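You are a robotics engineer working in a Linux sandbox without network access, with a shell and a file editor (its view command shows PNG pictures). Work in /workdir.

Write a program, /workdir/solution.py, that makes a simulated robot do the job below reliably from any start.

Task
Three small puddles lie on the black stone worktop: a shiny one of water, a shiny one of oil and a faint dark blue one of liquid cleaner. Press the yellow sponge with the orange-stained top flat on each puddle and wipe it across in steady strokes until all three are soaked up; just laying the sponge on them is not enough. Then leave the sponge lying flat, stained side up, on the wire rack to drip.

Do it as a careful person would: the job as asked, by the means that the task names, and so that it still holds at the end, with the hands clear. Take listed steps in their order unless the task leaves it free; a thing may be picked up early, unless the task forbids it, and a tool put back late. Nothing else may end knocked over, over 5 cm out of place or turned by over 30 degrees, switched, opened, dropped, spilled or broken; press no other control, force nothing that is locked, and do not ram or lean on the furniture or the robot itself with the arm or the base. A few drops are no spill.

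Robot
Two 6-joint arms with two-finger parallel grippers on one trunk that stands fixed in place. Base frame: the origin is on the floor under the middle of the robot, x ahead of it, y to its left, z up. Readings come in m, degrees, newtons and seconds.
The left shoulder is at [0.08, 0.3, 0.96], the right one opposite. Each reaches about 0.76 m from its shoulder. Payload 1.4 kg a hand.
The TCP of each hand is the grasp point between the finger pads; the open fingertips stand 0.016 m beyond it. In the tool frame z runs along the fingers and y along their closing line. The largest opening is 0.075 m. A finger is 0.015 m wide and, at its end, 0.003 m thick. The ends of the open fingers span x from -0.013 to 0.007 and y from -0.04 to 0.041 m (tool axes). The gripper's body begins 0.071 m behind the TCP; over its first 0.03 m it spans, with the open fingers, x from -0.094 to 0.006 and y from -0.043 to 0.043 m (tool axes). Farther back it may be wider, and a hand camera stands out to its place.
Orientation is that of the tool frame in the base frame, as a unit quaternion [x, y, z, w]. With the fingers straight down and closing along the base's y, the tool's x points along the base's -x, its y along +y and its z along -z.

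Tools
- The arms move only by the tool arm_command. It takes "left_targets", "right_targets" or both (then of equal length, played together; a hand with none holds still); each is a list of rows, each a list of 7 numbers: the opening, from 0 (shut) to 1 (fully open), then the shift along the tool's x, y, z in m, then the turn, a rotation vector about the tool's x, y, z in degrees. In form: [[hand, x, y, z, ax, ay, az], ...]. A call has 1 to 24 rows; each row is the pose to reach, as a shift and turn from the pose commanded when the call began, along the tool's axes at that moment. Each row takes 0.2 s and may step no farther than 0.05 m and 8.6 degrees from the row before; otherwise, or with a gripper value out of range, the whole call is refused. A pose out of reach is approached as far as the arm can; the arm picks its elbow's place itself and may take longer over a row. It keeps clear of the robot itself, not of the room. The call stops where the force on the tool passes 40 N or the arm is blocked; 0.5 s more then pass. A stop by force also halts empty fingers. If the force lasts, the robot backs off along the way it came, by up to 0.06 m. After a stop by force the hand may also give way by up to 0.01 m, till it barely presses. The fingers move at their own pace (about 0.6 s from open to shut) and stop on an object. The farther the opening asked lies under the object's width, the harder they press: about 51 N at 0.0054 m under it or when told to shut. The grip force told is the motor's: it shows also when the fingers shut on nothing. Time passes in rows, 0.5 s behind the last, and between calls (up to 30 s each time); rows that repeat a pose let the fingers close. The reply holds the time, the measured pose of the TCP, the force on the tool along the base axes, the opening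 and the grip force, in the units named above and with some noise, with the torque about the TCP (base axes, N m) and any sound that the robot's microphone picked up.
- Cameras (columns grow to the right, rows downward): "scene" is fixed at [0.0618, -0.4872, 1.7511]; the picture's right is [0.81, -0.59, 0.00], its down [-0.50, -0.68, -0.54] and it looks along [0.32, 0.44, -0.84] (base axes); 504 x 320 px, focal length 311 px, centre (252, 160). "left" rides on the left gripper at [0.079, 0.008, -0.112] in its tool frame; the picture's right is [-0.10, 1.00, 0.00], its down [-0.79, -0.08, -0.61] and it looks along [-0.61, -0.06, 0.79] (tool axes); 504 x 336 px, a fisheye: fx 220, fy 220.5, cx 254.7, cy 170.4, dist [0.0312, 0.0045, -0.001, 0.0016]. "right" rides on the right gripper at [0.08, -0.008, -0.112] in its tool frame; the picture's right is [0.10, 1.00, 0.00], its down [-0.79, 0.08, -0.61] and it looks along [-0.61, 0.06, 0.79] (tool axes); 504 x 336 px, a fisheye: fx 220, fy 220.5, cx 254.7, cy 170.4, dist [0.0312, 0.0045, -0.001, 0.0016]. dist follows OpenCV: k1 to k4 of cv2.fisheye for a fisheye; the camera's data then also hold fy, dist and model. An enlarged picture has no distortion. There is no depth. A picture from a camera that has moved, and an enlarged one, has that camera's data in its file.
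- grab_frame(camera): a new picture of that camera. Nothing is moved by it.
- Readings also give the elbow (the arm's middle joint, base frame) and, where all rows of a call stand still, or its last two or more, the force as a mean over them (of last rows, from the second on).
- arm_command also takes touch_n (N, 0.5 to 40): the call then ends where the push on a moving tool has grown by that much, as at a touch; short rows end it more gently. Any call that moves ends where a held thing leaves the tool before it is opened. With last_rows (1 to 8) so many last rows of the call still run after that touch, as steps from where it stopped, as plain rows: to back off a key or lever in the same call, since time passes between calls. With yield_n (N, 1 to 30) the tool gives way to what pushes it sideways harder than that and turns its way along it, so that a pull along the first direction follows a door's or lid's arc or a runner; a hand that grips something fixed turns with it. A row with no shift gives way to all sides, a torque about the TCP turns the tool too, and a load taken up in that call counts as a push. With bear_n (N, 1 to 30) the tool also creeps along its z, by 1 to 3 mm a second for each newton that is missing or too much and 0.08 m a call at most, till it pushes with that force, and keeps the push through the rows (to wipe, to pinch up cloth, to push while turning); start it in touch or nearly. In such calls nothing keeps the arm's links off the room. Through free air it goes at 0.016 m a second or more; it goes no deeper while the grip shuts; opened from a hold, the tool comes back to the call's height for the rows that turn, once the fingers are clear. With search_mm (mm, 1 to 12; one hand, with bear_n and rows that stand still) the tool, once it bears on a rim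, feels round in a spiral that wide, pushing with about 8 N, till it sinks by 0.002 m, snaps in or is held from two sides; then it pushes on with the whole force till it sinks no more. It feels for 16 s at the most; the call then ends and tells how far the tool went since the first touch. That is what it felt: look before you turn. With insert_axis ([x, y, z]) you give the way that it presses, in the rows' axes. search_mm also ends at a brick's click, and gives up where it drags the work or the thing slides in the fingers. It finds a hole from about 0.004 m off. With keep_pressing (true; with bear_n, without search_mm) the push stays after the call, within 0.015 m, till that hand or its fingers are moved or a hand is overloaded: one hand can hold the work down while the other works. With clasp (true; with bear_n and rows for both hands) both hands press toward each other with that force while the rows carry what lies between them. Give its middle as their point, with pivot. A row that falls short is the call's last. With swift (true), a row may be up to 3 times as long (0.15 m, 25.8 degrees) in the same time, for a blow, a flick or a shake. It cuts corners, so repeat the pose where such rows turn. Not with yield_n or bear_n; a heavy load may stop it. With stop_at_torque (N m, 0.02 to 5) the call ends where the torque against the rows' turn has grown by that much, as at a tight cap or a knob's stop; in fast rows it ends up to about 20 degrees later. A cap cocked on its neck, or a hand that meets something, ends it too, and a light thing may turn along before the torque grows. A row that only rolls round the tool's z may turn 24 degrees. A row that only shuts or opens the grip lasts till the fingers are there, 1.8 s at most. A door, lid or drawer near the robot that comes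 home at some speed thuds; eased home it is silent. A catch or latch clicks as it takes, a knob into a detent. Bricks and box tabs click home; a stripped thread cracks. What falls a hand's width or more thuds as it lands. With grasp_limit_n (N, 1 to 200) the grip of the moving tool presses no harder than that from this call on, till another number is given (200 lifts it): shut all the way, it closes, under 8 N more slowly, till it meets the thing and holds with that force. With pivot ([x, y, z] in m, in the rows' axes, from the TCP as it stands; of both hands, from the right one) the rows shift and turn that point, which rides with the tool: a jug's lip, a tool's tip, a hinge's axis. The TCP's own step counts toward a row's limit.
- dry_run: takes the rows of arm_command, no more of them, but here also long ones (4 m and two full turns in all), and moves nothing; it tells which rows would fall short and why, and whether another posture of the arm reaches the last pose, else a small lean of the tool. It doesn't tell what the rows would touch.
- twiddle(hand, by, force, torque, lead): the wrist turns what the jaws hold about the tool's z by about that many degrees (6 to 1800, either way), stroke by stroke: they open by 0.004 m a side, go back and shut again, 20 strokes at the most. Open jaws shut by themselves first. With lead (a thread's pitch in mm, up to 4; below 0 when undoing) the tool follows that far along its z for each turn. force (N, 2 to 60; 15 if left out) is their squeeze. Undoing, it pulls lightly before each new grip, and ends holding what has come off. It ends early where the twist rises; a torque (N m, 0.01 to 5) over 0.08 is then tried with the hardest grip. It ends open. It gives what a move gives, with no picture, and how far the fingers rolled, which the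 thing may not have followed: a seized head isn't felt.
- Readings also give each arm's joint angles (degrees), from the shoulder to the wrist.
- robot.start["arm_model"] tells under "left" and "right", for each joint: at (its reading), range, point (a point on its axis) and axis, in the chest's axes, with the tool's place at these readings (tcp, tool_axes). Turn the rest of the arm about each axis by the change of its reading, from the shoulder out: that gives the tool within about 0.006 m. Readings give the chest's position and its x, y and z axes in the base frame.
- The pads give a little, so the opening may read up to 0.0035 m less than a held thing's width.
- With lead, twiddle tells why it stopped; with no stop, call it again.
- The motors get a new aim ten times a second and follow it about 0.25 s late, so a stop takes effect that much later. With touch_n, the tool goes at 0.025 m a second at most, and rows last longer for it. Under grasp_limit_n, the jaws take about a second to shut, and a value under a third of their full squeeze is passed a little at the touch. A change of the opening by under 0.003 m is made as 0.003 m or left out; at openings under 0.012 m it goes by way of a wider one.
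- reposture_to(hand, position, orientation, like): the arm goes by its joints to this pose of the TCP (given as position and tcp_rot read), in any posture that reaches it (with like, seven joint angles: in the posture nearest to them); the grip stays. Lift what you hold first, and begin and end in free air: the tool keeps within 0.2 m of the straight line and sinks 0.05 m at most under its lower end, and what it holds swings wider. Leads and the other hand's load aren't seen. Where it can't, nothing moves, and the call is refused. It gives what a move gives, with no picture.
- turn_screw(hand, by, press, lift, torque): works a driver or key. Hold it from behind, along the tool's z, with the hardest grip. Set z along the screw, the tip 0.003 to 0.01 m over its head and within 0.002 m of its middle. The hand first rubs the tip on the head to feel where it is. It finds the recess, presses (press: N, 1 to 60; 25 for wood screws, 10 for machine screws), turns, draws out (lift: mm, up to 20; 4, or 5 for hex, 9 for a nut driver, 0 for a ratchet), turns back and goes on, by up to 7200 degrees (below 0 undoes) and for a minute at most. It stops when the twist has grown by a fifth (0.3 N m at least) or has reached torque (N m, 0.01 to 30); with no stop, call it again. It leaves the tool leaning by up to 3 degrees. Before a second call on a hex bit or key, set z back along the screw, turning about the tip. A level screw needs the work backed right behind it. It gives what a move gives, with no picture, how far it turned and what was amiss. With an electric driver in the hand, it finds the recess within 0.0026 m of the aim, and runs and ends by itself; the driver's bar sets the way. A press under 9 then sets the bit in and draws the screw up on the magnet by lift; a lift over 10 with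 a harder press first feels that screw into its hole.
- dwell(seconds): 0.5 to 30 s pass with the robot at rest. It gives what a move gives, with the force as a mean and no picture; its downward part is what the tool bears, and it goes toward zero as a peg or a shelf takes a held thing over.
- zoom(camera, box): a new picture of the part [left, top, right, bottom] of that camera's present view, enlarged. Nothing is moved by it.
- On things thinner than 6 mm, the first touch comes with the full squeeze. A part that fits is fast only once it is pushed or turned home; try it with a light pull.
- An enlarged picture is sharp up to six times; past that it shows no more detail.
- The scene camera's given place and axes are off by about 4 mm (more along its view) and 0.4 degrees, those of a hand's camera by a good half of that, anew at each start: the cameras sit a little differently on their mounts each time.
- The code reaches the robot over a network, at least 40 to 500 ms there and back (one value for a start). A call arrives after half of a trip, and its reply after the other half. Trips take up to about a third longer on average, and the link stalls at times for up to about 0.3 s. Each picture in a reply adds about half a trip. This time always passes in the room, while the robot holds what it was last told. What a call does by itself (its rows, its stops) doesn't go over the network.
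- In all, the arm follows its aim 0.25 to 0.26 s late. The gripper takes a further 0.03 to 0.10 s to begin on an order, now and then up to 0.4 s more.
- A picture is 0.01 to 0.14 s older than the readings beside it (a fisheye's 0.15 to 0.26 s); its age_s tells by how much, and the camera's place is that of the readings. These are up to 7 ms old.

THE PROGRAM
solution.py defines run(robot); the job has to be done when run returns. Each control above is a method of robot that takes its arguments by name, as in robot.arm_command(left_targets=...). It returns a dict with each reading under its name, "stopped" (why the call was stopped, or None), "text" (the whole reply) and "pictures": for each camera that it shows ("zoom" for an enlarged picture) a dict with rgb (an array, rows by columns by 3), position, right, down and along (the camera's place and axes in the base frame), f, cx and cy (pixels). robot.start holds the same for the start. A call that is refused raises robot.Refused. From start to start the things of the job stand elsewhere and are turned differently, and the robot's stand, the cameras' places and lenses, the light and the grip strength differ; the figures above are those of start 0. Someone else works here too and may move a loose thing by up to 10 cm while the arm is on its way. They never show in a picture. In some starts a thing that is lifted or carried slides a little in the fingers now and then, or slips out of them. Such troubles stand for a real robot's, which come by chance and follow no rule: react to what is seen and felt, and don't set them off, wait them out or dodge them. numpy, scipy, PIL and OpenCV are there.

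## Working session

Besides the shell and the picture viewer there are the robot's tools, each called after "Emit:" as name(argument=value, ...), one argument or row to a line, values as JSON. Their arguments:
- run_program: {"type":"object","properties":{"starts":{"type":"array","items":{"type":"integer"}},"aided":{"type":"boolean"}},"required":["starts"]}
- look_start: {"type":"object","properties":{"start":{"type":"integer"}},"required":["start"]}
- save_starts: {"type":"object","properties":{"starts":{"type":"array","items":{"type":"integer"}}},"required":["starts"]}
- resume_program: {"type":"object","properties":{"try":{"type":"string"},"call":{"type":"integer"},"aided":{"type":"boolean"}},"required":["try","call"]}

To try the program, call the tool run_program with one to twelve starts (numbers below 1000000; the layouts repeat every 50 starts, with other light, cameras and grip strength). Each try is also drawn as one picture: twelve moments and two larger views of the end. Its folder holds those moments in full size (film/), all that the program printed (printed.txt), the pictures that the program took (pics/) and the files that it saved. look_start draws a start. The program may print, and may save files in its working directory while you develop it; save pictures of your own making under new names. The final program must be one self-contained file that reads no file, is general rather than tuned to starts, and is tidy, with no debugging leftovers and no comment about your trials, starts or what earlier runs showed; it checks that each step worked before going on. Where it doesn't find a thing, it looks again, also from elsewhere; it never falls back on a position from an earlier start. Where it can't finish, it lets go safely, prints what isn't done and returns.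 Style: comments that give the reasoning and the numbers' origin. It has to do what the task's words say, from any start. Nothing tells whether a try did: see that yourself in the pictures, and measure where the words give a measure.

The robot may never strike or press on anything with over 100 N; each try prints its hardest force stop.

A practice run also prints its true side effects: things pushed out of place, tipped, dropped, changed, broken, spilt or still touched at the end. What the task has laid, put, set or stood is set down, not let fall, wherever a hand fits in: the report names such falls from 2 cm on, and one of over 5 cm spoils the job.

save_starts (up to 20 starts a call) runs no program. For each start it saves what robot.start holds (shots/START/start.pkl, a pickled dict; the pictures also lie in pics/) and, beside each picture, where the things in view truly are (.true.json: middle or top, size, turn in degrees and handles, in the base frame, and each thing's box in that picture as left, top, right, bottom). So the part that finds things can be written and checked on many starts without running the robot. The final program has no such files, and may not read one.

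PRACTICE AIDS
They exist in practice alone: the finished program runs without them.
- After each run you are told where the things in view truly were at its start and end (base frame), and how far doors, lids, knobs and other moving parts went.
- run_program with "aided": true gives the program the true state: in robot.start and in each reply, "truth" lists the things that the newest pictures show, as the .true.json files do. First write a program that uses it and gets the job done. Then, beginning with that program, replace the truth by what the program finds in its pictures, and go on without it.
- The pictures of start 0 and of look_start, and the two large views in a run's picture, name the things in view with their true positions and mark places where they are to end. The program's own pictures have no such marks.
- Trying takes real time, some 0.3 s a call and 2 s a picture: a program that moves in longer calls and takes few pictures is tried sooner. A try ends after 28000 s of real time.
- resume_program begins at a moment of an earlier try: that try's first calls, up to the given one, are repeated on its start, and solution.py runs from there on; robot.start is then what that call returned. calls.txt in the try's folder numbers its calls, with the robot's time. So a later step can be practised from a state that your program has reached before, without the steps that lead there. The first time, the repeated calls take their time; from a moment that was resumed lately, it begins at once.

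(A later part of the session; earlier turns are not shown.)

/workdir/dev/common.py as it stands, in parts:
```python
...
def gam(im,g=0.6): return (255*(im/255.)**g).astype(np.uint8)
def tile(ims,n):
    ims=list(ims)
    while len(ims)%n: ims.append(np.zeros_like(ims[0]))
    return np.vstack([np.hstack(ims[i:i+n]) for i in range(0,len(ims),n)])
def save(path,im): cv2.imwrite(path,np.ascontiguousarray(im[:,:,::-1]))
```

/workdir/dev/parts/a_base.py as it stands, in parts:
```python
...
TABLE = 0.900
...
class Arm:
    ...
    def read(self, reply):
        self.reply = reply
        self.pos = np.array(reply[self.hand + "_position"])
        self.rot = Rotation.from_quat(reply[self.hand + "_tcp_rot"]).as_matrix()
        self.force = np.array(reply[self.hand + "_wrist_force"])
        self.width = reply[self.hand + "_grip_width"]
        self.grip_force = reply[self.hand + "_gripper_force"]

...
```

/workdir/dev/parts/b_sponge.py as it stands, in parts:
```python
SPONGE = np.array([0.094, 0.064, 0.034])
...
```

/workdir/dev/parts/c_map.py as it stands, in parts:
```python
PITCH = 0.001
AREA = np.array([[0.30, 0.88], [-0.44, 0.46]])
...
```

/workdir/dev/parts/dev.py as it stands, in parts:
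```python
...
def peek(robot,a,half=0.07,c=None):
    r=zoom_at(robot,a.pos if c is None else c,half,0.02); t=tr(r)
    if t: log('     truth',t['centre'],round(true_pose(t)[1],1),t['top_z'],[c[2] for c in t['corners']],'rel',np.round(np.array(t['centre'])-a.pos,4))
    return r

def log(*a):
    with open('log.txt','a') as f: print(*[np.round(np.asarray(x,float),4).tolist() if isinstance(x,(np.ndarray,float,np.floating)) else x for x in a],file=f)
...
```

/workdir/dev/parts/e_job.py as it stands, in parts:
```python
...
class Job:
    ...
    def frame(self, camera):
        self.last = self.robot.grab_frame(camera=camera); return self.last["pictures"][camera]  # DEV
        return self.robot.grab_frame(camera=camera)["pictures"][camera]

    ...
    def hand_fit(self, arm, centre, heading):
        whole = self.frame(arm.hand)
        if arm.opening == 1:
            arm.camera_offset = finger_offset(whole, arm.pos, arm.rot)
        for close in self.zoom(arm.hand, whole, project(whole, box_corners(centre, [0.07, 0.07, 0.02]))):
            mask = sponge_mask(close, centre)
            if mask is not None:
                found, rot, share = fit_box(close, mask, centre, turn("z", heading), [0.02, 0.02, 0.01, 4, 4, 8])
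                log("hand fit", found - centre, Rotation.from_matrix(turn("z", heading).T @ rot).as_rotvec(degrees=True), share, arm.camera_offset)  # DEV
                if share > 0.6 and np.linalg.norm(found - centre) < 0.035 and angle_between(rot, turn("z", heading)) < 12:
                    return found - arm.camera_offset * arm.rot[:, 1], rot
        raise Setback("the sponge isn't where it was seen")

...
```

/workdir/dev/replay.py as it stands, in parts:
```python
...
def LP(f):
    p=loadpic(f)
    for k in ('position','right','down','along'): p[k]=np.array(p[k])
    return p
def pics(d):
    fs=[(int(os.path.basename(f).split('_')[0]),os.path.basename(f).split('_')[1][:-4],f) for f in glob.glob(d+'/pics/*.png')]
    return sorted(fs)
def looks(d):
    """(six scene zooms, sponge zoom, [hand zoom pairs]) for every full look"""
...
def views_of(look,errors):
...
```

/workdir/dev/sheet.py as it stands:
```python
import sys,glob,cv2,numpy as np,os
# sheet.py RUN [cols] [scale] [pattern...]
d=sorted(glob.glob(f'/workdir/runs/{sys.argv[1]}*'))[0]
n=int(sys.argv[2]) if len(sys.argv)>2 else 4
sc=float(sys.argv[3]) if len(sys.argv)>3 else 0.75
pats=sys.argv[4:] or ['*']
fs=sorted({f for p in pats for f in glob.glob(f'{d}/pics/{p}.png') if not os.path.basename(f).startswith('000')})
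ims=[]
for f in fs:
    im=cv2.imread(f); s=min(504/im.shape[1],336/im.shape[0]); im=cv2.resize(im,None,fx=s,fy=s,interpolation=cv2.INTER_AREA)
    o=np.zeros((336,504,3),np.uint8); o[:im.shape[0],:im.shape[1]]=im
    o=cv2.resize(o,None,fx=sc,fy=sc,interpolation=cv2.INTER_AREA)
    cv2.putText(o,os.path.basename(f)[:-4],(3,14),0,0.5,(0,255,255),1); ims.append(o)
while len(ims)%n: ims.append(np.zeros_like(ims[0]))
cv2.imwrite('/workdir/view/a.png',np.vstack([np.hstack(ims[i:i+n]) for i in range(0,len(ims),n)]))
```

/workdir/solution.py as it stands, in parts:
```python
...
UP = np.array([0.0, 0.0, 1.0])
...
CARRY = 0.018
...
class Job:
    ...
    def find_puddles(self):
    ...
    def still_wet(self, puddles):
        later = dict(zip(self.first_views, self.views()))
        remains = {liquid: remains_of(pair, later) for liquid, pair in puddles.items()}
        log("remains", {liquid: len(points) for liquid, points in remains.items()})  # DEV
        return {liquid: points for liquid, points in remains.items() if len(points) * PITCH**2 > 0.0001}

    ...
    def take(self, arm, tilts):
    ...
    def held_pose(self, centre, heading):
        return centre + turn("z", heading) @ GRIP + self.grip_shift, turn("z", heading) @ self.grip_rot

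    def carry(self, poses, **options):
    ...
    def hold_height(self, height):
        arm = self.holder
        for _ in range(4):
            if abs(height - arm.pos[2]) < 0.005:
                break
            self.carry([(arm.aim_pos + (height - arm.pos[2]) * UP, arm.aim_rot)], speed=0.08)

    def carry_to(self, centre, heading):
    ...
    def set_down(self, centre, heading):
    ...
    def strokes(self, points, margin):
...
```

```bash
cd /workdir/dev; python - <<'EOF'
import json,glob,re,numpy as np
for d in sorted(glob.glob('../runs/02*')+glob.glob('../runs/019*')):
    s=int(d.split('start')[1])
    L=open(d+'/log.txt').read()
    out=[]; hand='r'
    for l in L.split('\n'):
        if l.startswith('  l ') or l.startswith('  r '): hand=l[2]
        if l.startswith('gripped'): out.append(hand+str(np.round(1000*np.array(eval(re.search(r'\[.*?\]',l).group(0)))).astype(int).tolist()))
    print(s,*out)
EOF
sed -n 1,400p ../runs/021_start212/log.txt | grep -n -A22 'gripped' | head -60 | cut -c1-170
```

```text
27 r[-5, -2, -2] r[-2, -1, 1]
40 r[1, 17, 0] r[1, 18, 0] l[1, 18, 5]
201 r[4, -17, -10] l[-2, -15, 5]
203 r[-9, 1, 4] r[-11, 0, 4]
206 r[-3, -4, 1] r[-3, -2, -2]
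208 r[-10, 1, -1] r[-10, 0, -3]
211 r[-9, 1, 14] r[-1, 3, 12]
246 r[15, 5, -9] r[12, 3, -16] l[10, 9, 1]
212 r[-9, 2, 13] r[-8, 2, 17]
214 r[-5, -7, 2] r[-5, -8, 2]
215 r[-4, 7, 3] r[-1, 10, 6]
218 r[-13, 8, 8] r[-8, 10, 5]
219 r[1, -5, 1] r[-1, -5, -1] l[0, -4, 0]
221 r[-4, -3, -5] r[-3, -4, -3]
223 r[1, -12, 2] r[2, -10, 1]
228 r[-2, 4, -1] r[1, 8, -5]
229 r[-2, -10, -15] r[-4, -6, -16]
248 l[7, 5, 5] r[12, 4, -1] l[3, 5, 2]
37:gripped 0.0335 9.8 [-0.0091, 0.0021, 0.0132] None
38-  r t=40.5 p=[0.555, -0.027, 0.96] off=[-1, 1, 3] rot=[0, 0, 0] tilt=35 hd=13 F=[-11.5, -6.7, -3.3] w=0.0334 gf=10.1
39-slid [-0.001, -0.0002, -0.0027] None
40-  r t=42.3 p=[0.499, -0.1, 0.952] off=[0, 2, -5] rot=[0, 1, 1] tilt=33 hd=6 F=[5.5, 3.3, 1.2] w=0.0334 gf=9.9
41-  r t=44.0 p=[0.442, -0.174, 0.953] off=[-2, 2, -4] rot=[0, 1, 0] tilt=33 hd=-1 F=[-1.8, 1.5, -1.9] w=0.0334 gf=9.5
42-  r t=44.8 p=[0.445, -0.176, 0.945] off=[0, 1, 4] rot=[0, 0, 0] tilt=34 hd=-1 F=[2.2, 0.9, 2.6] w=0.0334 gf=10.0
43-  r t=45.6 p=[0.445, -0.175, 0.94] off=[1, 2, 7] rot=[0, -1, 0] tilt=35 hd=-1 F=[-0.2, 0.1, 2.4] w=0.0334 gf=9.5
44-  r t=47.0 p=[0.446, -0.175, 0.937] off=[1, 2, 3] rot=[0, -1, 0] tilt=35 hd=-1 F=[-1.6, -0.1, 3.3] w=0.0335 gf=10.0
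45-  r t=50.0 p=[0.382, -0.178, 0.934] off=[27, 6, 0] rot=[2, -7, -1] tilt=34 hd=-2 F=[6.0, 0.8, 4.9] w=0.0335 gf=10.6
46-stroked [0.3987, -0.1786, 0.917] [-0.0029, -0.002, -0.0054]
47-  r t=51.5 p=[0.382, -0.176, 0.954] off=[-3, 0, -24] rot=[0, 1, 0] tilt=33 hd=-2 F=[-2.3, -1.5, -2.2] w=0.0334 gf=10.0
48-slid [-0.0011, -0.0002, -0.002] None
49-  r t=53.1 p=[0.446, -0.15, 0.958] off=[1, -2, -4] rot=[1, 0, 0] tilt=34 hd=-1 F=[-7.8, -4.4, -4.2] w=0.0334 gf=10.0
50-  r t=54.1 p=[0.447, -0.149, 0.942] off=[2, -1, 1] rot=[1, 0, 0] tilt=34 hd=-2 F=[0.1, 0.1, 1.6] w=0.0334 gf=9.6
51-  r t=55.5 p=[0.448, -0.149, 0.938] off=[3, -1, -4] rot=[1, 0, 0] tilt=35 hd=-1 F=[0.1, 0.0, 3.5] w=0.0335 gf=10.3
52-  r t=58.5 p=[0.384, -0.148, 0.933] off=[27, 6, -8] rot=[2, -6, -1] tilt=34 hd=-2 F=[5.6, 1.1, 5.6] w=0.0335 gf=11.1
53-stroked [0.3989, -0.1496, 0.917] [-0.0003, -0.0005, -0.0061]
54-  r t=60.0 p=[0.384, -0.15, 0.951] off=[-1, -3, -35] rot=[0, 1, 0] tilt=33 hd=-2 F=[0.6, 0.2, -2.5] w=0.0334 gf=10.0
55-  r t=60.8 p=[0.384, -0.15, 0.958] off=[-1, -3, -35] rot=[0, 1, 0] tilt=33 hd=-1 F=[-0.4, -0.2, -2.4] w=0.0334 gf=10.1
56-slid [-0.0, -0.0003, -0.0033] None
57-  r t=62.4 p=[0.445, -0.119, 0.966] off=[0, 0, 1] rot=[0, 0, 0] tilt=35 hd=-1 F=[-5.5, -4.7, -2.6] w=0.0334 gf=10.3
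58-  r t=63.2 p=[0.446, -0.118, 0.961] off=[0, 1, 5] rot=[0, 0, 0] tilt=35 hd=-1 F=[0.4, -1.3, 1.0] w=0.0334 gf=10.1
59-  r t=64.2 p=[0.446, -0.117, 0.939] off=[1, 2, 7] rot=[0, -1, 0] tilt=35 hd=-1 F=[0.2, -0.1, 2.1] w=0.0334 gf=10.1
--
284:gripped 0.0346 9.6 [-0.0081, 0.0018, 0.0168] None
285-  r t=322.0 p=[0.559, -0.032, 0.974] off=[1, 2, -1] rot=[0, 0, 0] tilt=46 hd=12 F=[-7.3, -4.5, -3.4] w=0.0345 gf=9.1
286-  r t=322.8 p=[0.559, -0.032, 0.986] off=[1, 2, 0] rot=[0, 0, 0] tilt=46 hd=12 F=[-6.7, -2.8, -2.5] w=0.0345 gf=8.5
287-slid [0.0004, 0.0012, -0.0056] None
288-  r t=324.2 p=[0.546, 0.009, 0.989] off=[2, -2, 3] rot=[0, 0, -1] tilt=46 hd=19 F=[3.9, 2.5, 1.8] w=0.0345 gf=8.5
289-  r t=325.5 p=[0.532, 0.05, 0.988] off=[3, -2, 2] rot=[0, 0, -1] tilt=46 hd=25 F=[-8.6, -7.6, -3.2] w=0.0345 gf=8.9
290-  r t=326.8 p=[0.517, 0.091, 0.989] off=[4, -2, 3] rot=[0, 0, -1] tilt=46 hd=32 F=[-7.9, -8.2, -3.0] w=0.0345 gf=9.2
291-  r t=328.0 p=[0.503, 0.133, 0.99] off=[6, -1, 3] rot=[1, 0, -1] tilt=47 hd=39 F=[-9.1, -9.5, -5.2] w=0.0345 gf=8.7
292-slid [-0.0056, -0.0001, -0.0122] None
293-rack with arm [0.0019, -0.0031, 0.0] -1.1471 0.2152
294-  r t=330.5 p=[0.505, 0.136, 0.962] off=[8, 2, 6] rot=[1, 0, -1] tilt=47 hd=39 F=[8.3, 8.2, 5.8] w=0.0346 gf=9.8
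295-set down [0.5094, 0.1356, 0.935] 40 
296-  r t=331.9 p=[0.504, 0.136, 0.961] off=[7, 1, 6] rot=[1, -1, -1] tilt=47 hd=39 F=[2.0, 1.8, 1.5] w=0.0746 gf=0.1
297-  r t=333.3 p=[0.49, 0.124, 1.022] off=[5, 0, 6] rot=[1, -1, -1] tilt=47 hd=39 F=[-8.6, -9.4, -5.1] w=0.0746 gf=0.0
298-  r t=338.8 p=[0.255, -0.503, 1.039] off=[4, 2, -1] rot=[0, 0, 0] tilt=12 hd=-47 F=[-0.6, 1.1, -2.1] w=0.0746 gf=0.0
299-  r t=340.2 p=[0.16, -0.564, 1.04] off=[4, -1, 0] rot=[0, 0, 0] tilt=12 hd=-70 F=[0.4, -0.3, -0.4] w=0.0746 gf=0.0
300-rack [0.6002, 0.1649, 0.918] -0.6349 0.4252
301-scene fit [0.5209, 0.1348, 0.9352] 39.0642 0.9833 None
302-inset 0.0444
```

```bash
cd /workdir/dev; cat build.sh; cat > x4.py <<'EOF'

def run(robot):
    job = Job(robot)
    puddles = job.find_puddles()
    wet = {liquid: np.vstack([spot.points for spot in pair]) for liquid, pair in puddles.items()}
    job.take(job.right, [44, 46])
    arm = job.right
    for liquid, points in wet.items():
        start, end, heading = job.strokes(points, 0.015)[1]
        job.carry_to(start, heading)
        pos, rot = job.held_pose(start, heading)
        job.hold_height(pos[2] - 0.002)
        job.carry([], settle=8, bear_n=3, insert_axis=(rot.T @ -UP).tolist())
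        job.carry([(np.r_[pos[:2], arm.aim_pos[2] + 0.045], rot)], speed=0.08)
        job.hold_height(pos[2] + CARRY)
        arm.aim_pos = arm.pos + 0.008 * UP
    job.set_down(*job.taken_at)
    print(job.still_wet(puddles).keys())
EOF
cp ../solution.py solution_021.py; sh build.sh x4.py
```

```text
cd /workdir/dev; cat parts/a_base.py parts/dev.py parts/b_sponge.py parts/c_map.py parts/d_puddle.py parts/e_job.py $1 > ../solution.py; python -c "import ast;ast.parse(open('../solution.py').read())"
```

Emit:
run_program(
  starts=[262],
)

```text
start 262: the program crashed; ended at 25 s after 22 calls; force stops 0; side effects: none; picture: runs/022_start262/film.png
truly, at the start (base frame, m): sponge middle [0.568, -0.035, 0.917]; drying rack top [0.6, 0.16, 0.918], turned 0.0 degrees; drying rack middle [0.6, 0.16, 0.909], turned 0.0 degrees
truly, at the end (base frame, m): sponge middle [0.568, -0.035, 0.917]; drying rack top [0.6, 0.16, 0.918], turned 0.0 degrees; top left island unit drawer middle [0.567, -0.04, 0.769], slid to 0.0 (shut 0.0, open 0.475); drying rack middle [0.6, 0.16, 0.909], turned 0.0 degrees; empty portion cup middle [0.71, -0.205, 0.917], turned -90.0 degrees; empty portion cup middle [0.795, -0.22, 0.917], turned -90.0 degrees; second left island unit drawer middle [0.567, -0.04, 0.628], slid to 0.0 (shut 0.0, open 0.475); cup of orange wash middle [0.729, -0.332, 0.917], turned -90.0 degrees; cup of rose wash middle [0.85, -0.316, 0.917], turned -90.0 degrees
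truly, parts that move: top left island unit drawer slides from 0 (shut) to 475 (open) mm: 0 at the start, 0 to 0 on the way, 0 at the end; second left island unit drawer slides from 0 (shut) to 475 (open) mm: 0 at the start, 0 to 0 on the way, 0 at the end
Traceback (most recent call last):
  File "solution.py", line 959, in run
    job.take(job.right, [44, 46])
    ~~~~~~~~^^^^^^^^^^^^^^^^^^^^^
  File "solution.py", line 797, in take
    self.grasp(arm, centre, heading, tilt)
    ~~~~~~~~~~^^^^^^^^^^^^^^^^^^^^^^^^^^^^
  File "solution.py", line 736, in grasp
    first, lying = self.hand_fit(arm, centre, heading)
                   ~~~~~~~~~~~~~^^^^^^^^^^^^^^^^^^^^^^
  File "solution.py", line 633, in hand_fit
    raise Setback("the sponge isn't where it was seen")
<run_path>.Setback: the sponge isn't where it was seen
```

```bash
cd /workdir/dev; cut -c1-200 ../runs/022_start262/log.txt; python sheet.py 022_start262 3 1.0 '02*' '019*'
```

```text
  l t=3.4 p=[0.155, 0.562, 1.042] off=[-1, -1, 2] rot=[0, 0, 0] tilt=12 hd=70 F=[-1.1, -5.3, -4.2] w=0.0751 gf=0.0
  r t=6.2 p=[0.156, -0.566, 1.038] off=[0, -3, -2] rot=[0, 0, 0] tilt=12 hd=-70 F=[2.6, -4.3, 3.1] w=0.0751 gf=0.0
rack [0.5914, 0.154, 0.918] -0.7394 0.5015
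scene fit [0.5694, -0.0368, 0.9168] 13.9899 1.0 None
  r t=11.8 p=[0.333, -0.251, 1.04] off=[-3, 0, 0] rot=[0, 0, -1] tilt=12 hd=9 F=[-4.6, -1.2, -4.6] w=0.0751 gf=0.0
  r t=13.5 p=[0.418, -0.236, 1.099] off=[-2, 1, -1] rot=[0, 0, -1] tilt=24 hd=14 F=[-4.2, -0.9, -4.1] w=0.0751 gf=0.1
aligned [3.1521, -4.8606, -0.1978] -0.1281 0.0184
puddle water [(0, 0.34, [0.459, -0.15], [0.073, 0.087]), (1, 0.333, [0.457, -0.15], [0.077, 0.089])]
puddle oil [(0, 0.121, [0.461, -0.026], [0.063, 0.071]), (1, 0.058, [0.463, -0.025], [0.078, 0.076])]
puddle cleaner [(0, 0.28, [0.597, -0.159], [0.073, 0.076]), (1, 0.267, [0.601, -0.146], [0.077, 0.094])]
  r t=18.5 p=[0.16, -0.562, 1.038] off=[4, 1, -2] rot=[0, 0, 0] tilt=12 hd=-70 F=[2.5, -4.0, 3.5] w=0.0751 gf=0.0
scene fit [0.5694, -0.0368, 0.9168] 13.9914 1.0 None
take right [44, 46] 44
  r t=23.0 p=[0.302, -0.161, 1.041] off=[-1, -1, 1] rot=[0, 0, -1] tilt=12 hd=29 F=[-1.4, -2.1, -1.9] w=0.0751 gf=0.0
  r t=25.0 p=[0.474, -0.062, 0.989] off=[-3, -3, 3] rot=[0, 0, 0] tilt=44 hd=14 F=[-1.8, -1.7, -0.2] w=0.0751 gf=0.0
hand fit [-0.0084, 0.0145, 0.0335] [4.0687, -3.7627, -0.2364] 0.9917 -0.001
```

View /workdir/view/a.png

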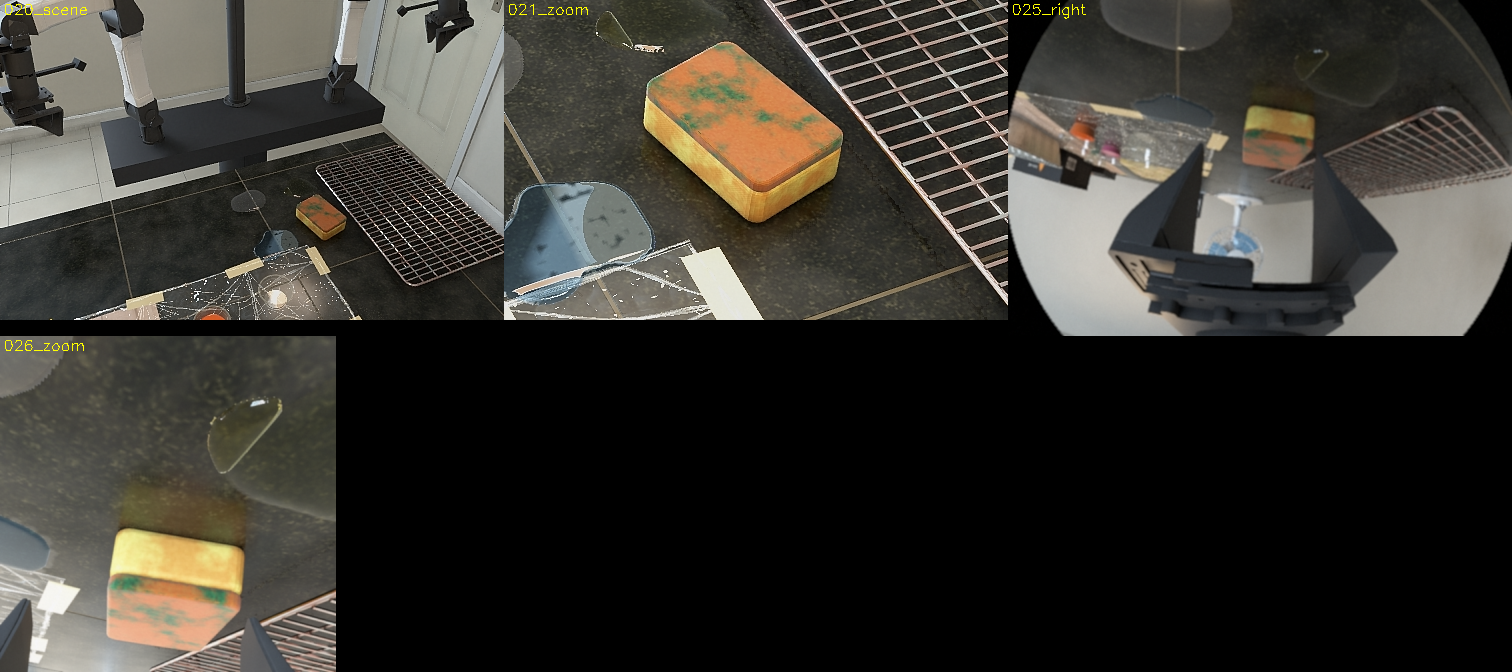

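```bash
cd /workdir/dev; python - <<'EOF'
import json,glob,re,numpy as np
from scipy.spatial.transform import Rotation as R
mm=lambda v:np.round(1000*np.array(v)).astype(int).tolist()
for d in sorted(glob.glob('../runs/02*')):
    s=int(d.split('start')[1]); out=[]
    for l in open(d+'/log.txt').read().split('\n'):
        A=[np.array(eval(m)) for m in re.findall(r'\[.*?\]',l)] if not l.startswith(('puddle','take','set down')) else []
        if l[:4] in('  l ','  r '): hand=l[2]; p=A[0]; hd=float(re.search(r'hd=(\S+)',l).group(1))
        if l.startswith('scene fit'): c=A[0]; h=float(l.split('] ')[1].split()[0])
        if l.startswith('hand fit'):
            hh=(h-hd+90)%180-90+hd; Z=R.from_euler('z',hh,degrees=True); E=Z*R.from_rotvec(A[1],degrees=True)*Z.inv()
            off=float(l.split()[-1]); f=c+A[0]-off*Z.apply([0,1,0])
            dr=E.inv().apply(f-p)+p-c; out.append(f'| {hand} raw{mm(f-c)} cor{mm(dr)}')
        if l.startswith('gripped'): out.append(f'-> {mm(A[0])}')
    print(s,*out)
EOF
```

```text
201 | r raw[-2, -17, -10] cor[4, -16, -5] -> [4, -17, -10] | l raw[-5, -18, 7] cor[-4, -16, 7] -> [-2, -15, 5]
203 | r raw[-6, 3, 5] cor[-7, 3, 4] | r raw[-10, 4, 5] cor[-9, 3, 5] -> [-9, 1, 4] | r raw[-10, 3, 5] cor[-10, 2, 6] -> [-11, 0, 4]
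206 | r raw[-2, -2, -2] cor[0, -5, -1] | r raw[-3, -5, 1] cor[-1, -5, 2] -> [-3, -4, 1] | r raw[-2, -5, 0] cor[0, -5, 1] -> [-3, -2, -2]
208 | r raw[-12, 1, 0] cor[-11, 0, 1] -> [-10, 1, -1] | r raw[-13, 1, -1] cor[-11, 0, 1] -> [-10, 0, -3]
211 | r raw[2, 7, 11] cor[0, 7, 8] | r raw[0, 7, 12] cor[-1, 5, 11] -> [-9, 1, 14] | r raw[-1, 7, 13] cor[-1, 5, 12] -> [-1, 3, 12]
246 | r raw[11, 1, -12] cor[16, 5, -6] | r raw[8, 2, -11] cor[13, 5, -4] -> [15, 5, -9] | r raw[8, 2, -11] cor[13, 5, -4] -> [12, 3, -16] | l raw[8, 13, 2] cor[9, 10, 4] -> [10, 9, 1]
212 | r raw[-5, 8, 23] cor[-8, 4, 16] -> [-9, 2, 13] | r raw[-7, 8, 25] cor[-9, 4, 18] -> [-8, 2, 17]
214 | r raw[-1, -7, 5] cor[-3, -7, 5] -> [-5, -7, 2] | r raw[-1, -6, 5] cor[-3, -7, 5] -> [-5, -8, 2]
215 | r raw[5, 7, 8] cor[1, 11, 6] | r raw[2, 6, 9] cor[1, 9, 9] -> [-4, 7, 3] | r raw[2, 6, 10] cor[0, 10, 9] -> [-1, 10, 6]
218 | r raw[-9, 15, 12] cor[-9, 11, 11] -> [-13, 8, 8] | r raw[-11, 14, 8] cor[-5, 13, 18] -> [-8, 10, 5]
219 | r raw[2, -2, 1] cor[2, -1, 2] | r raw[0, -4, 1] cor[2, -2, 4] -> [1, -5, 1] | r raw[0, -5, 1] cor[1, -2, 3] -> [-1, -5, -1] | l raw[-5, -14, 10] cor[-1, -9, 12] -> [0, -4, 0]
221 | r raw[-6, 0, -5] cor[-2, 0, -1] -> [-4, -3, -5] | r raw[-5, 0, -5] cor[-2, 0, -1] -> [-3, -4, -3]
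223 | r raw[1, -10, 4] cor[1, -10, 5] -> [1, -12, 2] | r raw[1, -10, 5] cor[1, -9, 6] -> [2, -10, 1]
228 | r raw[5, 5, -6] cor[6, 8, -4] | r raw[2, 2, -6] cor[0, 7, -2] -> [-2, 4, -1] | r raw[2, 4, -6] cor[1, 7, -2] -> [1, 8, -5]
229 | r raw[-8, -11, -24] cor[1, -8, -13] -> [-2, -10, -15] | r raw[-10, -10, -23] cor[2, -8, -14] | r raw[-10, -9, -23] cor[0, -7, -13] -> [-4, -6, -16]
248 | l raw[6, 0, 6] cor[7, 2, 8] -> [7, 5, 5] | r raw[12, 3, 2] cor[13, 5, 4] -> [12, 4, -1] | l raw[5, -1, 6] cor[6, 2, 7] -> [3, 5, 2]
262 | r raw[-9, 15, 33] cor[-11, 12, 26]
```

```bash
cd /workdir/dev; sed -i 's/np.linalg.norm(found - centre) < 0.035 and/np.linalg.norm(found - centre) < 0.05 and/' parts/e_job.py; sh build.sh x4.py
```

```text
(no output)
```

Emit:
run_program(
  starts=[262],
)

```text
start 262: the program ran to its end; ended at 93 s after 94 calls; force stops 0; side effects: none; picture: runs/023_start262/film.png
truly, at the start (base frame, m): sponge middle [0.568, -0.035, 0.917]; drying rack top [0.6, 0.16, 0.918], turned 0.0 degrees; drying rack middle [0.6, 0.16, 0.909], turned 0.0 degrees
truly, at the end (base frame, m): sponge middle [0.574, -0.037, 0.917]; drying rack top [0.6, 0.16, 0.918], turned 0.0 degrees; empty portion cup middle [0.71, -0.205, 0.917], turned -90.0 degrees; cup of orange wash middle [0.729, -0.332, 0.917], turned -90.0 degrees; top left island unit drawer middle [0.567, -0.04, 0.769], slid to 0.0 (shut 0.0, open 0.475); empty portion cup middle [0.795, -0.22, 0.917], turned -90.0 degrees
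truly, parts that move: top left island unit drawer slides from 0 (shut) to 475 (open) mm: 0 at the start, 0 to 0 on the way, 0 at the end; second left island unit drawer slides from 0 (shut) to 475 (open) mm: 0 at the start, 0 to 0 on the way, 0 at the end; third left island unit drawer slides from 0 (shut) to 475 (open) mm: 0 at the start, 0 to 0 on the way, 0 at the end
dict_keys(['water', 'oil', 'cleaner'])
```

```bash
cd /workdir/dev; sed -n '12,200p' ../runs/023_start262/log.txt | cut -c1-150; cat > t_ba.py <<'EOF'
# before/after top views of a run
from replay import *
ims=[]
for d in sorted(g for a in sys.argv[1].split(',') for g in glob.glob(f'../runs/{a}*')):
    L=[l for l in looks(d) if l[3]]; err={}
    for l in L:
        V,rack,sp=views_of(l,err)
        for v in V[:2]:
            a,b=((rack.centre[:2]-AREA[:,0])/PITCH).astype(int)
            im=gam(np.clip(v.rgb*1.6,0,255),0.8)[max(0,a-260):a+80,b-400:b-90][::-1,::-1]
            o=np.zeros((340,310,3),np.uint8); o[:im.shape[0],:im.shape[1]]=im
            ims.append(cv2.resize(o,None,fx=1.5,fy=1.5))
save('../view/a.png',tile(ims,4))
EOF
python t_ba.py 023
```

```text
scene fit [0.5694, -0.0368, 0.9168] 13.9882 1.0 None
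take right [44, 46] 44
  r t=23.1 p=[0.302, -0.163, 1.041] off=[0, -2, 1] rot=[0, 0, -1] tilt=12 hd=29 F=[-1.4, -2.3, -3.2] w=0.0751 gf=0.0
  r t=25.1 p=[0.473, -0.062, 0.987] off=[-4, -3, 1] rot=[0, 0, 0] tilt=44 hd=14 F=[-3.5, -2.6, -1.4] w=0.0751 gf=0.0
hand fit [-0.0082, 0.0142, 0.0335] [4.0489, -3.7988, -0.3295] 0.9917 -0.0007
  r t=26.9 p=[0.471, -0.046, 0.97] off=[0, -2, 4] rot=[0, 0, 0] tilt=45 hd=13 F=[1.1, 0.0, 2.0] w=0.0751 gf=0.1
  end [-0.008, -0.001, -0.0003] [-0.079, 0.0001, 0.0175]
  r t=28.1 p=[0.47, -0.046, 0.968] off=[0, -3, 4] rot=[0, 0, 0] tilt=45 hd=13 F=[-2.0, -2.3, 1.1] w=0.0751 gf=0.0
  end [-0.008, -0.001, -0.0008] [-0.0794, -0.0001, 0.0159]
  r t=29.5 p=[0.482, -0.041, 0.966] off=[-1, 0, 2] rot=[0, 0, 0] tilt=45 hd=13 F=[-3.4, -2.9, -1.1] w=0.0751 gf=0.0
  end [-0.0061, -0.0036, -0.0024] [-0.0689, 0.0052, 0.0144]
  r t=30.7 p=[0.484, -0.044, 0.966] off=[-1, 2, 2] rot=[0, 0, 0] tilt=45 hd=13 F=[-2.0, 0.5, 0.4] w=0.0751 gf=0.1
  end [-0.0042, -0.0047, -0.0025] [-0.0698, 0.0027, 0.0146]
  r t=32.2 p=[0.508, -0.04, 0.968] off=[-2, 2, 3] rot=[0, 0, 0] tilt=45 hd=13 F=[-3.6, -3.0, -1.6] w=0.0751 gf=0.2
  end [-0.0053, -0.0048, -0.0033] [-0.0438, 0.0008, 0.0165]
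  r t=33.8 p=[0.53, -0.036, 0.969] off=[-2, 1, 4] rot=[0, 0, 0] tilt=45 hd=13 F=[-6.9, -3.6, -2.4] w=0.0751 gf=0.0
  end [-0.0044, -0.0047, -0.005] [-0.0231, -0.0004, 0.0176]
  r t=35.4 p=[0.553, -0.031, 0.968] off=[-1, 1, 3] rot=[0, -1, 0] tilt=45 hd=13 F=[-6.0, -2.7, -1.3] w=0.0751 gf=0.1
  end [-0.0026, -0.005, -0.0072] [-0.0011, -0.0004, 0.0167]
  r t=36.6 p=[0.555, -0.029, 0.962] off=[0, 1, 7] rot=[0, -1, 0] tilt=45 hd=13 F=[0.8, 0.9, 1.8] w=0.0751 gf=0.0
  end [-0.0026, -0.005, -0.0077] [0.0005, 0.0, 0.0117]
  r t=37.8 p=[0.556, -0.029, 0.954] off=[1, 1, 7] rot=[0, 0, 0] tilt=45 hd=13 F=[0.0, 0.1, 2.8] w=0.0751 gf=0.1
  end [-0.0029, -0.0056, -0.0083] [0.0012, 0.0002, 0.0035]
  r t=39.0 p=[0.556, -0.029, 0.951] off=[1, 1, 8] rot=[0, -1, 0] tilt=45 hd=13 F=[-0.3, 0.2, 2.0] w=0.0751 gf=0.1
  end [-0.0033, -0.0058, -0.0087] [0.0018, 0.0005, 0.0012]
entered None
  r t=40.8 p=[0.558, -0.027, 0.953] off=[3, 3, 10] rot=[1, -1, 0] tilt=45 hd=14 F=[-1.3, -0.7, 3.2] w=0.0351 gf=6.7
gripped 0.0351 6.7 [-0.0086, 0.0094, 0.0252] None
  r t=42.0 p=[0.554, -0.03, 0.958] off=[-1, 0, -1] rot=[0, 0, 0] tilt=44 hd=13 F=[-4.2, -3.0, -2.6] w=0.0348 gf=5.8
  r t=42.8 p=[0.553, -0.03, 0.968] off=[-2, -1, -3] rot=[0, 0, 0] tilt=44 hd=13 F=[-2.9, -2.4, -2.4] w=0.0348 gf=5.8
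slid [0.0, 0.0005, -0.0045] None
  r t=44.5 p=[0.499, -0.086, 0.965] off=[-2, 2, -5] rot=[0, 1, 1] tilt=43 hd=7 F=[4.1, 2.0, 2.0] w=0.0348 gf=5.8
  r t=46.1 p=[0.445, -0.143, 0.964] off=[-2, 4, -6] rot=[0, 1, 1] tilt=43 hd=-0 F=[4.0, 2.7, 1.0] w=0.0348 gf=5.4
  r t=46.9 p=[0.447, -0.142, 0.956] off=[0, 4, 1] rot=[0, 0, 1] tilt=44 hd=-1 F=[-0.4, -0.1, 1.9] w=0.0348 gf=5.8
  r t=47.7 p=[0.448, -0.143, 0.954] off=[1, 4, 6] rot=[1, -1, 1] tilt=45 hd=-1 F=[-1.2, -0.4, 2.7] w=0.0348 gf=6.1
  r t=49.9 p=[0.45, -0.142, 0.951] off=[3, 4, 2] rot=[1, -2, 0] tilt=46 hd=-1 F=[-1.3, -0.1, 5.3] w=0.0351 gf=6.5
  r t=51.1 p=[0.445, -0.144, 0.974] off=[-3, 3, -20] rot=[0, 1, 0] tilt=43 hd=-1 F=[-0.2, -0.2, -2.3] w=0.0348 gf=6.1
slid [0.0007, -0.0002, -0.0043] None
  r t=53.1 p=[0.454, -0.032, 0.985] off=[2, -5, 3] rot=[0, 0, 0] tilt=44 hd=-1 F=[-4.8, -5.4, -2.4] w=0.0348 gf=5.4
  r t=53.9 p=[0.455, -0.031, 0.973] off=[2, -4, 7] rot=[0, 0, 0] tilt=44 hd=-1 F=[0.7, 0.7, 2.1] w=0.0348 gf=5.7
  r t=54.9 p=[0.456, -0.029, 0.952] off=[4, -2, 10] rot=[1, -1, 0] tilt=45 hd=-1 F=[2.0, 1.8, 3.3] w=0.0348 gf=6.4
  r t=57.1 p=[0.458, -0.029, 0.949] off=[5, -2, 7] rot=[1, -1, 0] tilt=45 hd=-1 F=[0.3, -0.4, 4.0] w=0.0351 gf=7.3
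  r t=58.4 p=[0.455, -0.031, 0.974] off=[3, -4, -13] rot=[-1, 0, 0] tilt=44 hd=-1 F=[-3.2, -3.2, -2.8] w=0.0348 gf=6.0
slid [0.0018, -0.0, -0.0048] None
  r t=60.1 p=[0.517, -0.09, 0.982] off=[-4, 1, 0] rot=[0, 0, 0] tilt=44 hd=-2 F=[-5.8, -2.6, -2.2] w=0.0348 gf=5.8
  r t=60.9 p=[0.519, -0.089, 0.975] off=[-2, 2, 5] rot=[0, 0, 0] tilt=45 hd=-1 F=[0.4, 1.3, 2.6] w=0.0348 gf=5.8
  r t=61.7 p=[0.52, -0.089, 0.968] off=[-1, 2, 4] rot=[0, 0, 0] tilt=44 hd=-1 F=[-0.4, 0.0, 1.0] w=0.0348 gf=5.4
  r t=63.4 p=[0.588, -0.152, 0.966] off=[-2, 2, 2] rot=[0, 0, 0] tilt=45 hd=-1 F=[-7.1, -2.4, -3.2] w=0.0348 gf=5.6
  r t=64.4 p=[0.59, -0.152, 0.955] off=[1, 3, 7] rot=[0, -1, 0] tilt=45 hd=-1 F=[1.0, 1.2, 2.7] w=0.0348 gf=5.5
  r t=65.2 p=[0.592, -0.151, 0.953] off=[2, 4, 11] rot=[0, -1, 0] tilt=46 hd=-1 F=[1.0, 1.2, 4.0] w=0.0351 gf=6.8
  r t=67.4 p=[0.593, -0.151, 0.95] off=[3, 4, 8] rot=[0, -2, 0] tilt=46 hd=-1 F=[1.1, 0.8, 4.2] w=0.0351 gf=6.7
  r t=68.6 p=[0.587, -0.153, 0.976] off=[-2, 2, -11] rot=[0, 0, 0] tilt=44 hd=-2 F=[-3.5, -0.5, -2.2] w=0.0348 gf=6.4
  r t=69.4 p=[0.588, -0.153, 0.974] off=[-1, 2, -6] rot=[0, 0, 0] tilt=44 hd=-1 F=[3.1, 1.5, 2.3] w=0.0348 gf=5.5
slid [0.0011, 0.0002, -0.0045] None
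  r t=71.0 p=[0.573, -0.095, 0.974] off=[0, -3, -8] rot=[0, 0, 0] tilt=45 hd=6 F=[3.5, 1.6, 1.2] w=0.0348 gf=6.4
  r t=71.8 p=[0.573, -0.094, 0.972] off=[0, -2, -5] rot=[0, 0, 0] tilt=45 hd=6 F=[3.0, 0.2, 2.2] w=0.0348 gf=5.9
  r t=73.2 p=[0.556, -0.033, 0.969] off=[0, -4, -8] rot=[0, 0, -1] tilt=44 hd=13 F=[4.1, 1.6, 1.3] w=0.0348 gf=5.7
slid [-0.0003, 0.0011, -0.0046] None
  r t=74.4 p=[0.558, -0.03, 0.958] off=[3, -2, 0] rot=[1, -1, 0] tilt=45 hd=13 F=[0.4, 0.3, 1.7] w=0.0348 gf=5.7
  r t=75.2 p=[0.56, -0.029, 0.954] off=[4, 0, 6] rot=[1, -1, 0] tilt=46 hd=13 F=[-0.3, 0.2, 3.9] w=0.0348 gf=6.1
  r t=76.0 p=[0.561, -0.028, 0.952] off=[6, 1, 8] rot=[1, -2, -1] tilt=46 hd=13 F=[0.5, -0.2, 4.6] w=0.0351 gf=6.8
set down [0.5694, -0.0368, 0.9168] 13.9882 
  r t=77.4 p=[0.56, -0.028, 0.947] off=[4, 0, 3] rot=[1, -1, 0] tilt=46 hd=13 F=[-0.6, -0.6, 3.1] w=0.0751 gf=0.1
  r t=78.8 p=[0.544, -0.033, 0.984] off=[3, -1, -19] rot=[-1, 1, 0] tilt=43 hd=13 F=[-6.5, -3.9, -4.3] w=0.0751 gf=0.2
  r t=79.7 p=[0.545, -0.032, 1.009] off=[4, 0, -10] rot=[0, 0, 0] tilt=44 hd=14 F=[-3.7, -2.7, -2.9] w=0.0751 gf=0.0
  r t=84.9 p=[0.155, -0.563, 1.029] off=[0, 0, -11] rot=[0, 0, 0] tilt=12 hd=-70 F=[0.5, -0.6, 0.0] w=0.0751 gf=0.1
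rack [0.5913, 0.154, 0.918] -0.7142 0.5014
scene fit [0.5751, -0.0393, 0.9168] 13.0381 0.9917 None
  r t=90.4 p=[0.335, -0.251, 1.028] off=[0, 0, -12] rot=[0, 0, -1] tilt=12 hd=9 F=[-6.2, -2.3, -3.8] w=0.0751 gf=0.0
  r t=92.0 p=[0.42, -0.235, 1.091] off=[1, 1, -9] rot=[0, 0, -1] tilt=24 hd=14 F=[-4.2, -0.9, -3.8] w=0.0751 gf=0.1
remains {'water': 1290, 'oil': 447, 'cleaner': 302}
```

View /workdir/view/a.png

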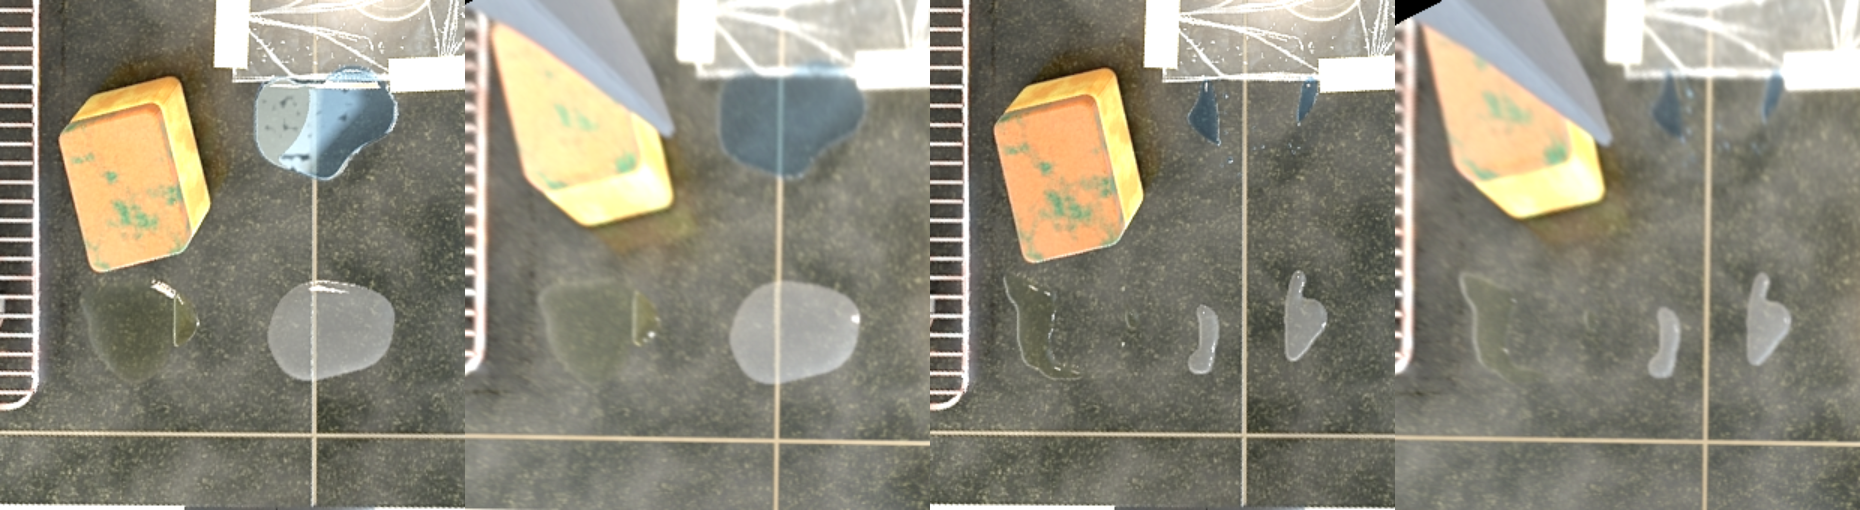

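```bash
cd /workdir/dev
cat > x5.py <<'EOF'

def sweep(job, start, end, heading, shift, spin, speed):
    arm = job.holder
    job.carry_to(start, heading)
    pos, rot = job.held_pose(start, heading)
    job.hold_height(pos[2] - 0.002)
    press = dict(bear_n=3, insert_axis=(rot.T @ -UP).tolist())
    job.carry([], settle=4, **press)
    lead, eased = np.r_[pos[:2], arm.aim_pos[2]] - shift, Rotation.from_rotvec(-np.array(spin), degrees=True).as_matrix() @ rot
    job.carry([(lead, eased), (lead + (end - start) / 2, eased)], speed=speed, **press)
    job.frame("right"); peek(job.robot, arm)
    job.carry([(np.r_[(lead + end - start)[:2], arm.aim_pos[2]], eased)], speed=speed, **press)
    job.frame("right"); peek(job.robot, arm)
    log("stroked", end, arm.pos - job.held_pose(end, heading)[0])
    job.held_at = end, heading
    pos, rot = job.held_pose(end, heading)
    job.carry([(np.r_[pos[:2], arm.aim_pos[2] + 0.045], rot)], speed=0.08)
    job.hold_height(pos[2] + CARRY)
    arm.aim_pos = arm.pos + 0.008 * UP

def run(robot):
    job = Job(robot)
    puddles = job.find_puddles()
    wet = {liquid: np.vstack([spot.points for spot in pair]) for liquid, pair in puddles.items()}
    job.take(job.right, [42, 44, 46])
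    z = TABLE + SPONGE[2] / 2
    p = wet["oil"]
    for start, end, heading in job.strokes(p, 0.012):
        sweep(job, np.r_[p[:, 0].max() + 0.05, start[1:]], end, heading, np.array([0.03, 0.008, 0]), [0, -7, 0], 0.04)
    for liquid in "cleaner", "water":
        p = wet[liquid]
        x = (p[:, 0].max() + p[:, 0].min()) / 2
        sweep(job, np.array([x, p[:, 1].max() + 0.036, z]), np.array([x, p[:, 1].min() - 0.01, z]), 0, np.array([0, 0.02, 0]), [0, 0, 0], 0.04)
    job.set_down(*job.taken_at)
    print(job.still_wet(puddles).keys())
EOF
sh build.sh x5.py
```

```text
(no output)
```

Emit:
run_program(
  starts=[212],
  aided=true,
)

```text
start 212: the program ran to its end; ended at 140 s after 143 calls; force stops 0; side effects: none; picture: runs/024_start212/film.png
truly, at the start (base frame, m): sponge middle [0.568, -0.035, 0.917]; drying rack top [0.6, 0.16, 0.918], turned 0.0 degrees; drying rack middle [0.6, 0.16, 0.909], turned 0.0 degrees
truly, at the end (base frame, m): sponge middle [0.575, -0.036, 0.917]; drying rack top [0.6, 0.16, 0.918], turned 0.0 degrees; empty portion cup middle [0.71, -0.205, 0.917], turned -90.0 degrees; cup of orange wash middle [0.729, -0.332, 0.917], turned -90.0 degrees; top left island unit drawer middle [0.567, -0.04, 0.769], slid to 0.0 (shut 0.0, open 0.475); empty portion cup middle [0.795, -0.22, 0.917], turned -90.0 degrees
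truly, parts that move: top left island unit drawer slides from 0 (shut) to 475 (open) mm: 0 at the start, 0 to 0 on the way, 0 at the end; second left island unit drawer slides from 0 (shut) to 475 (open) mm: 0 at the start, 0 to 0 on the way, 0 at the end; third left island unit drawer slides from 0 (shut) to 475 (open) mm: 0 at the start, 0 to 0 on the way, 0 at the end
dict_keys([])
```

```bash
cd /workdir/dev; sed -n '/gripped/,$p' ../runs/024_start212/log.txt | grep -B5 'stroked' | cut -c1-150; grep remains ../runs/024_start212/log.txt;  python - <<'EOF'
from replay import *
P=pics('../runs/024_start212')
ims=[]
for a,b in zip(P,P[1:]):
    if a[1]=='right' and b[1]=='zoom' and b[0]==a[0]+1 and 45<a[0]<125:
        im=LP(a[2])['rgb'][:260,110:400]; z=LP(b[2])['rgb']; z=cv2.resize(z,(290,260))
        ims+= [gam(im,0.7),gam(z,0.7)]
save('../view/a.png',tile(ims,8))
EOF
```

```text
  r t=47.5 p=[0.536, -0.049, 0.94] off=[3, 0, -2] rot=[0, -1, 0] tilt=43 hd=-1 F=[4.1, 2.4, 4.0] w=0.0334 gf=10.2
  r t=50.7 p=[0.454, -0.051, 0.937] off=[23, 6, -5] rot=[3, -6, -1] tilt=42 hd=-2 F=[6.6, 1.8, 4.5] w=0.0334 gf=10.3
     truth [0.473, -0.066, 0.917] -0.7 0.934 [0.905, 0.905, 0.905, 0.905] rel [0.0187, -0.0151, -0.0199]
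  r t=53.4 p=[0.383, -0.047, 0.935] off=[23, 10, -7] rot=[3, -6, -2] tilt=42 hd=-3 F=[6.0, 2.7, 5.5] w=0.0335 gf=10.7
     truth [0.406, -0.065, 0.917] -1.4 0.934 [0.906, 0.905, 0.904, 0.905] rel [0.0226, -0.0176, -0.0182]
stroked [0.4028, -0.0508, 0.917] [-0.0067, 0.0018, -0.0045]
--
  r t=61.4 p=[0.536, -0.022, 0.938] off=[3, 4, 6] rot=[1, -2, 0] tilt=44 hd=-1 F=[2.7, 3.4, 5.2] w=0.0335 gf=10.3
  r t=64.7 p=[0.458, -0.026, 0.936] off=[26, 8, 4] rot=[3, -6, -1] tilt=42 hd=-2 F=[6.8, 2.1, 5.2] w=0.0335 gf=11.2
     truth [0.478, -0.042, 0.917] -1.4 0.934 [0.906, 0.905, 0.904, 0.905] rel [0.0204, -0.0163, -0.0195]
  r t=67.4 p=[0.386, -0.022, 0.935] off=[26, 11, 2] rot=[4, -7, -2] tilt=42 hd=-3 F=[6.3, 1.5, 6.1] w=0.0335 gf=10.6
     truth [0.409, -0.04, 0.917] -1.4 0.934 [0.906, 0.905, 0.904, 0.905] rel [0.0231, -0.0177, -0.0178]
stroked [0.403, -0.0268, 0.917] [-0.0044, 0.0029, -0.0049]
--
  r t=77.0 p=[0.536, 0.002, 0.939] off=[3, 4, 3] rot=[1, -1, 0] tilt=43 hd=-1 F=[2.1, 3.4, 4.3] w=0.0334 gf=11.2
  r t=80.2 p=[0.455, -0.002, 0.937] off=[23, 8, 1] rot=[3, -6, -1] tilt=41 hd=-2 F=[5.8, 3.8, 5.4] w=0.0335 gf=10.5
     truth [0.476, -0.018, 0.917] -0.7 0.933 [0.905, 0.905, 0.905, 0.905] rel [0.0209, -0.0162, -0.0197]
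  r t=83.0 p=[0.385, 0.001, 0.935] off=[24, 10, -1] rot=[4, -6, -2] tilt=42 hd=-3 F=[6.0, 2.7, 4.8] w=0.0335 gf=10.9
     truth [0.409, -0.018, 0.917] -1.4 0.934 [0.905, 0.904, 0.904, 0.905] rel [0.0242, -0.0193, -0.0179]
stroked [0.4031, -0.0028, 0.917] [-0.0056, 0.0025, -0.0048]
--
  r t=91.4 p=[0.578, -0.058, 0.94] off=[2, 4, 4] rot=[1, -1, 0] tilt=44 hd=-1 F=[1.9, 2.7, 3.9] w=0.0334 gf=10.3
  r t=94.4 p=[0.588, -0.132, 0.939] off=[12, 21, 4] rot=[3, -4, 1] tilt=47 hd=1 F=[3.5, 4.4, 4.7] w=0.0334 gf=10.7
     truth [0.6, -0.133, 0.917] 0.7 0.935 [0.929, 0.907, 0.908, 0.916] rel [0.0125, -0.0006, -0.0224]
  r t=97.2 p=[0.592, -0.201, 0.938] off=[16, 23, 3] rot=[3, -5, 2] tilt=48 hd=2 F=[2.7, 3.5, 4.8] w=0.0334 gf=10.5
     truth [0.605, -0.198, 0.917] 0.7 0.936 [0.929, 0.908, 0.908, 0.915] rel [0.0131, 0.0029, -0.0213]
stroked [0.5885, -0.205, 0.917] [0.0161, 0.0025, -0.0014]
--
  r t=108.1 p=[0.438, -0.066, 0.94] off=[4, 2, -1] rot=[1, -1, 0] tilt=43 hd=-0 F=[-0.8, -0.4, 4.0] w=0.0334 gf=9.8
  r t=111.1 p=[0.451, -0.136, 0.938] off=[17, 21, -2] rot=[4, -4, 1] tilt=47 hd=1 F=[1.4, 4.0, 4.3] w=0.0334 gf=10.5
     truth [0.466, -0.14, 0.917] 0.7 0.935 [0.929, 0.907, 0.908, 0.916] rel [0.015, -0.0041, -0.0214]
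  r t=113.9 p=[0.456, -0.204, 0.938] off=[22, 21, -2] rot=[4, -6, 2] tilt=48 hd=2 F=[3.3, 4.2, 4.3] w=0.0334 gf=10.4
     truth [0.471, -0.203, 0.917] 0.7 0.936 [0.929, 0.908, 0.908, 0.927] rel [0.015, 0.0009, -0.021]
stroked [0.447, -0.206, 0.917] [0.0217, 0.0005, -0.0017]
remains {'water': 0, 'oil': 0, 'cleaner': 0}
```

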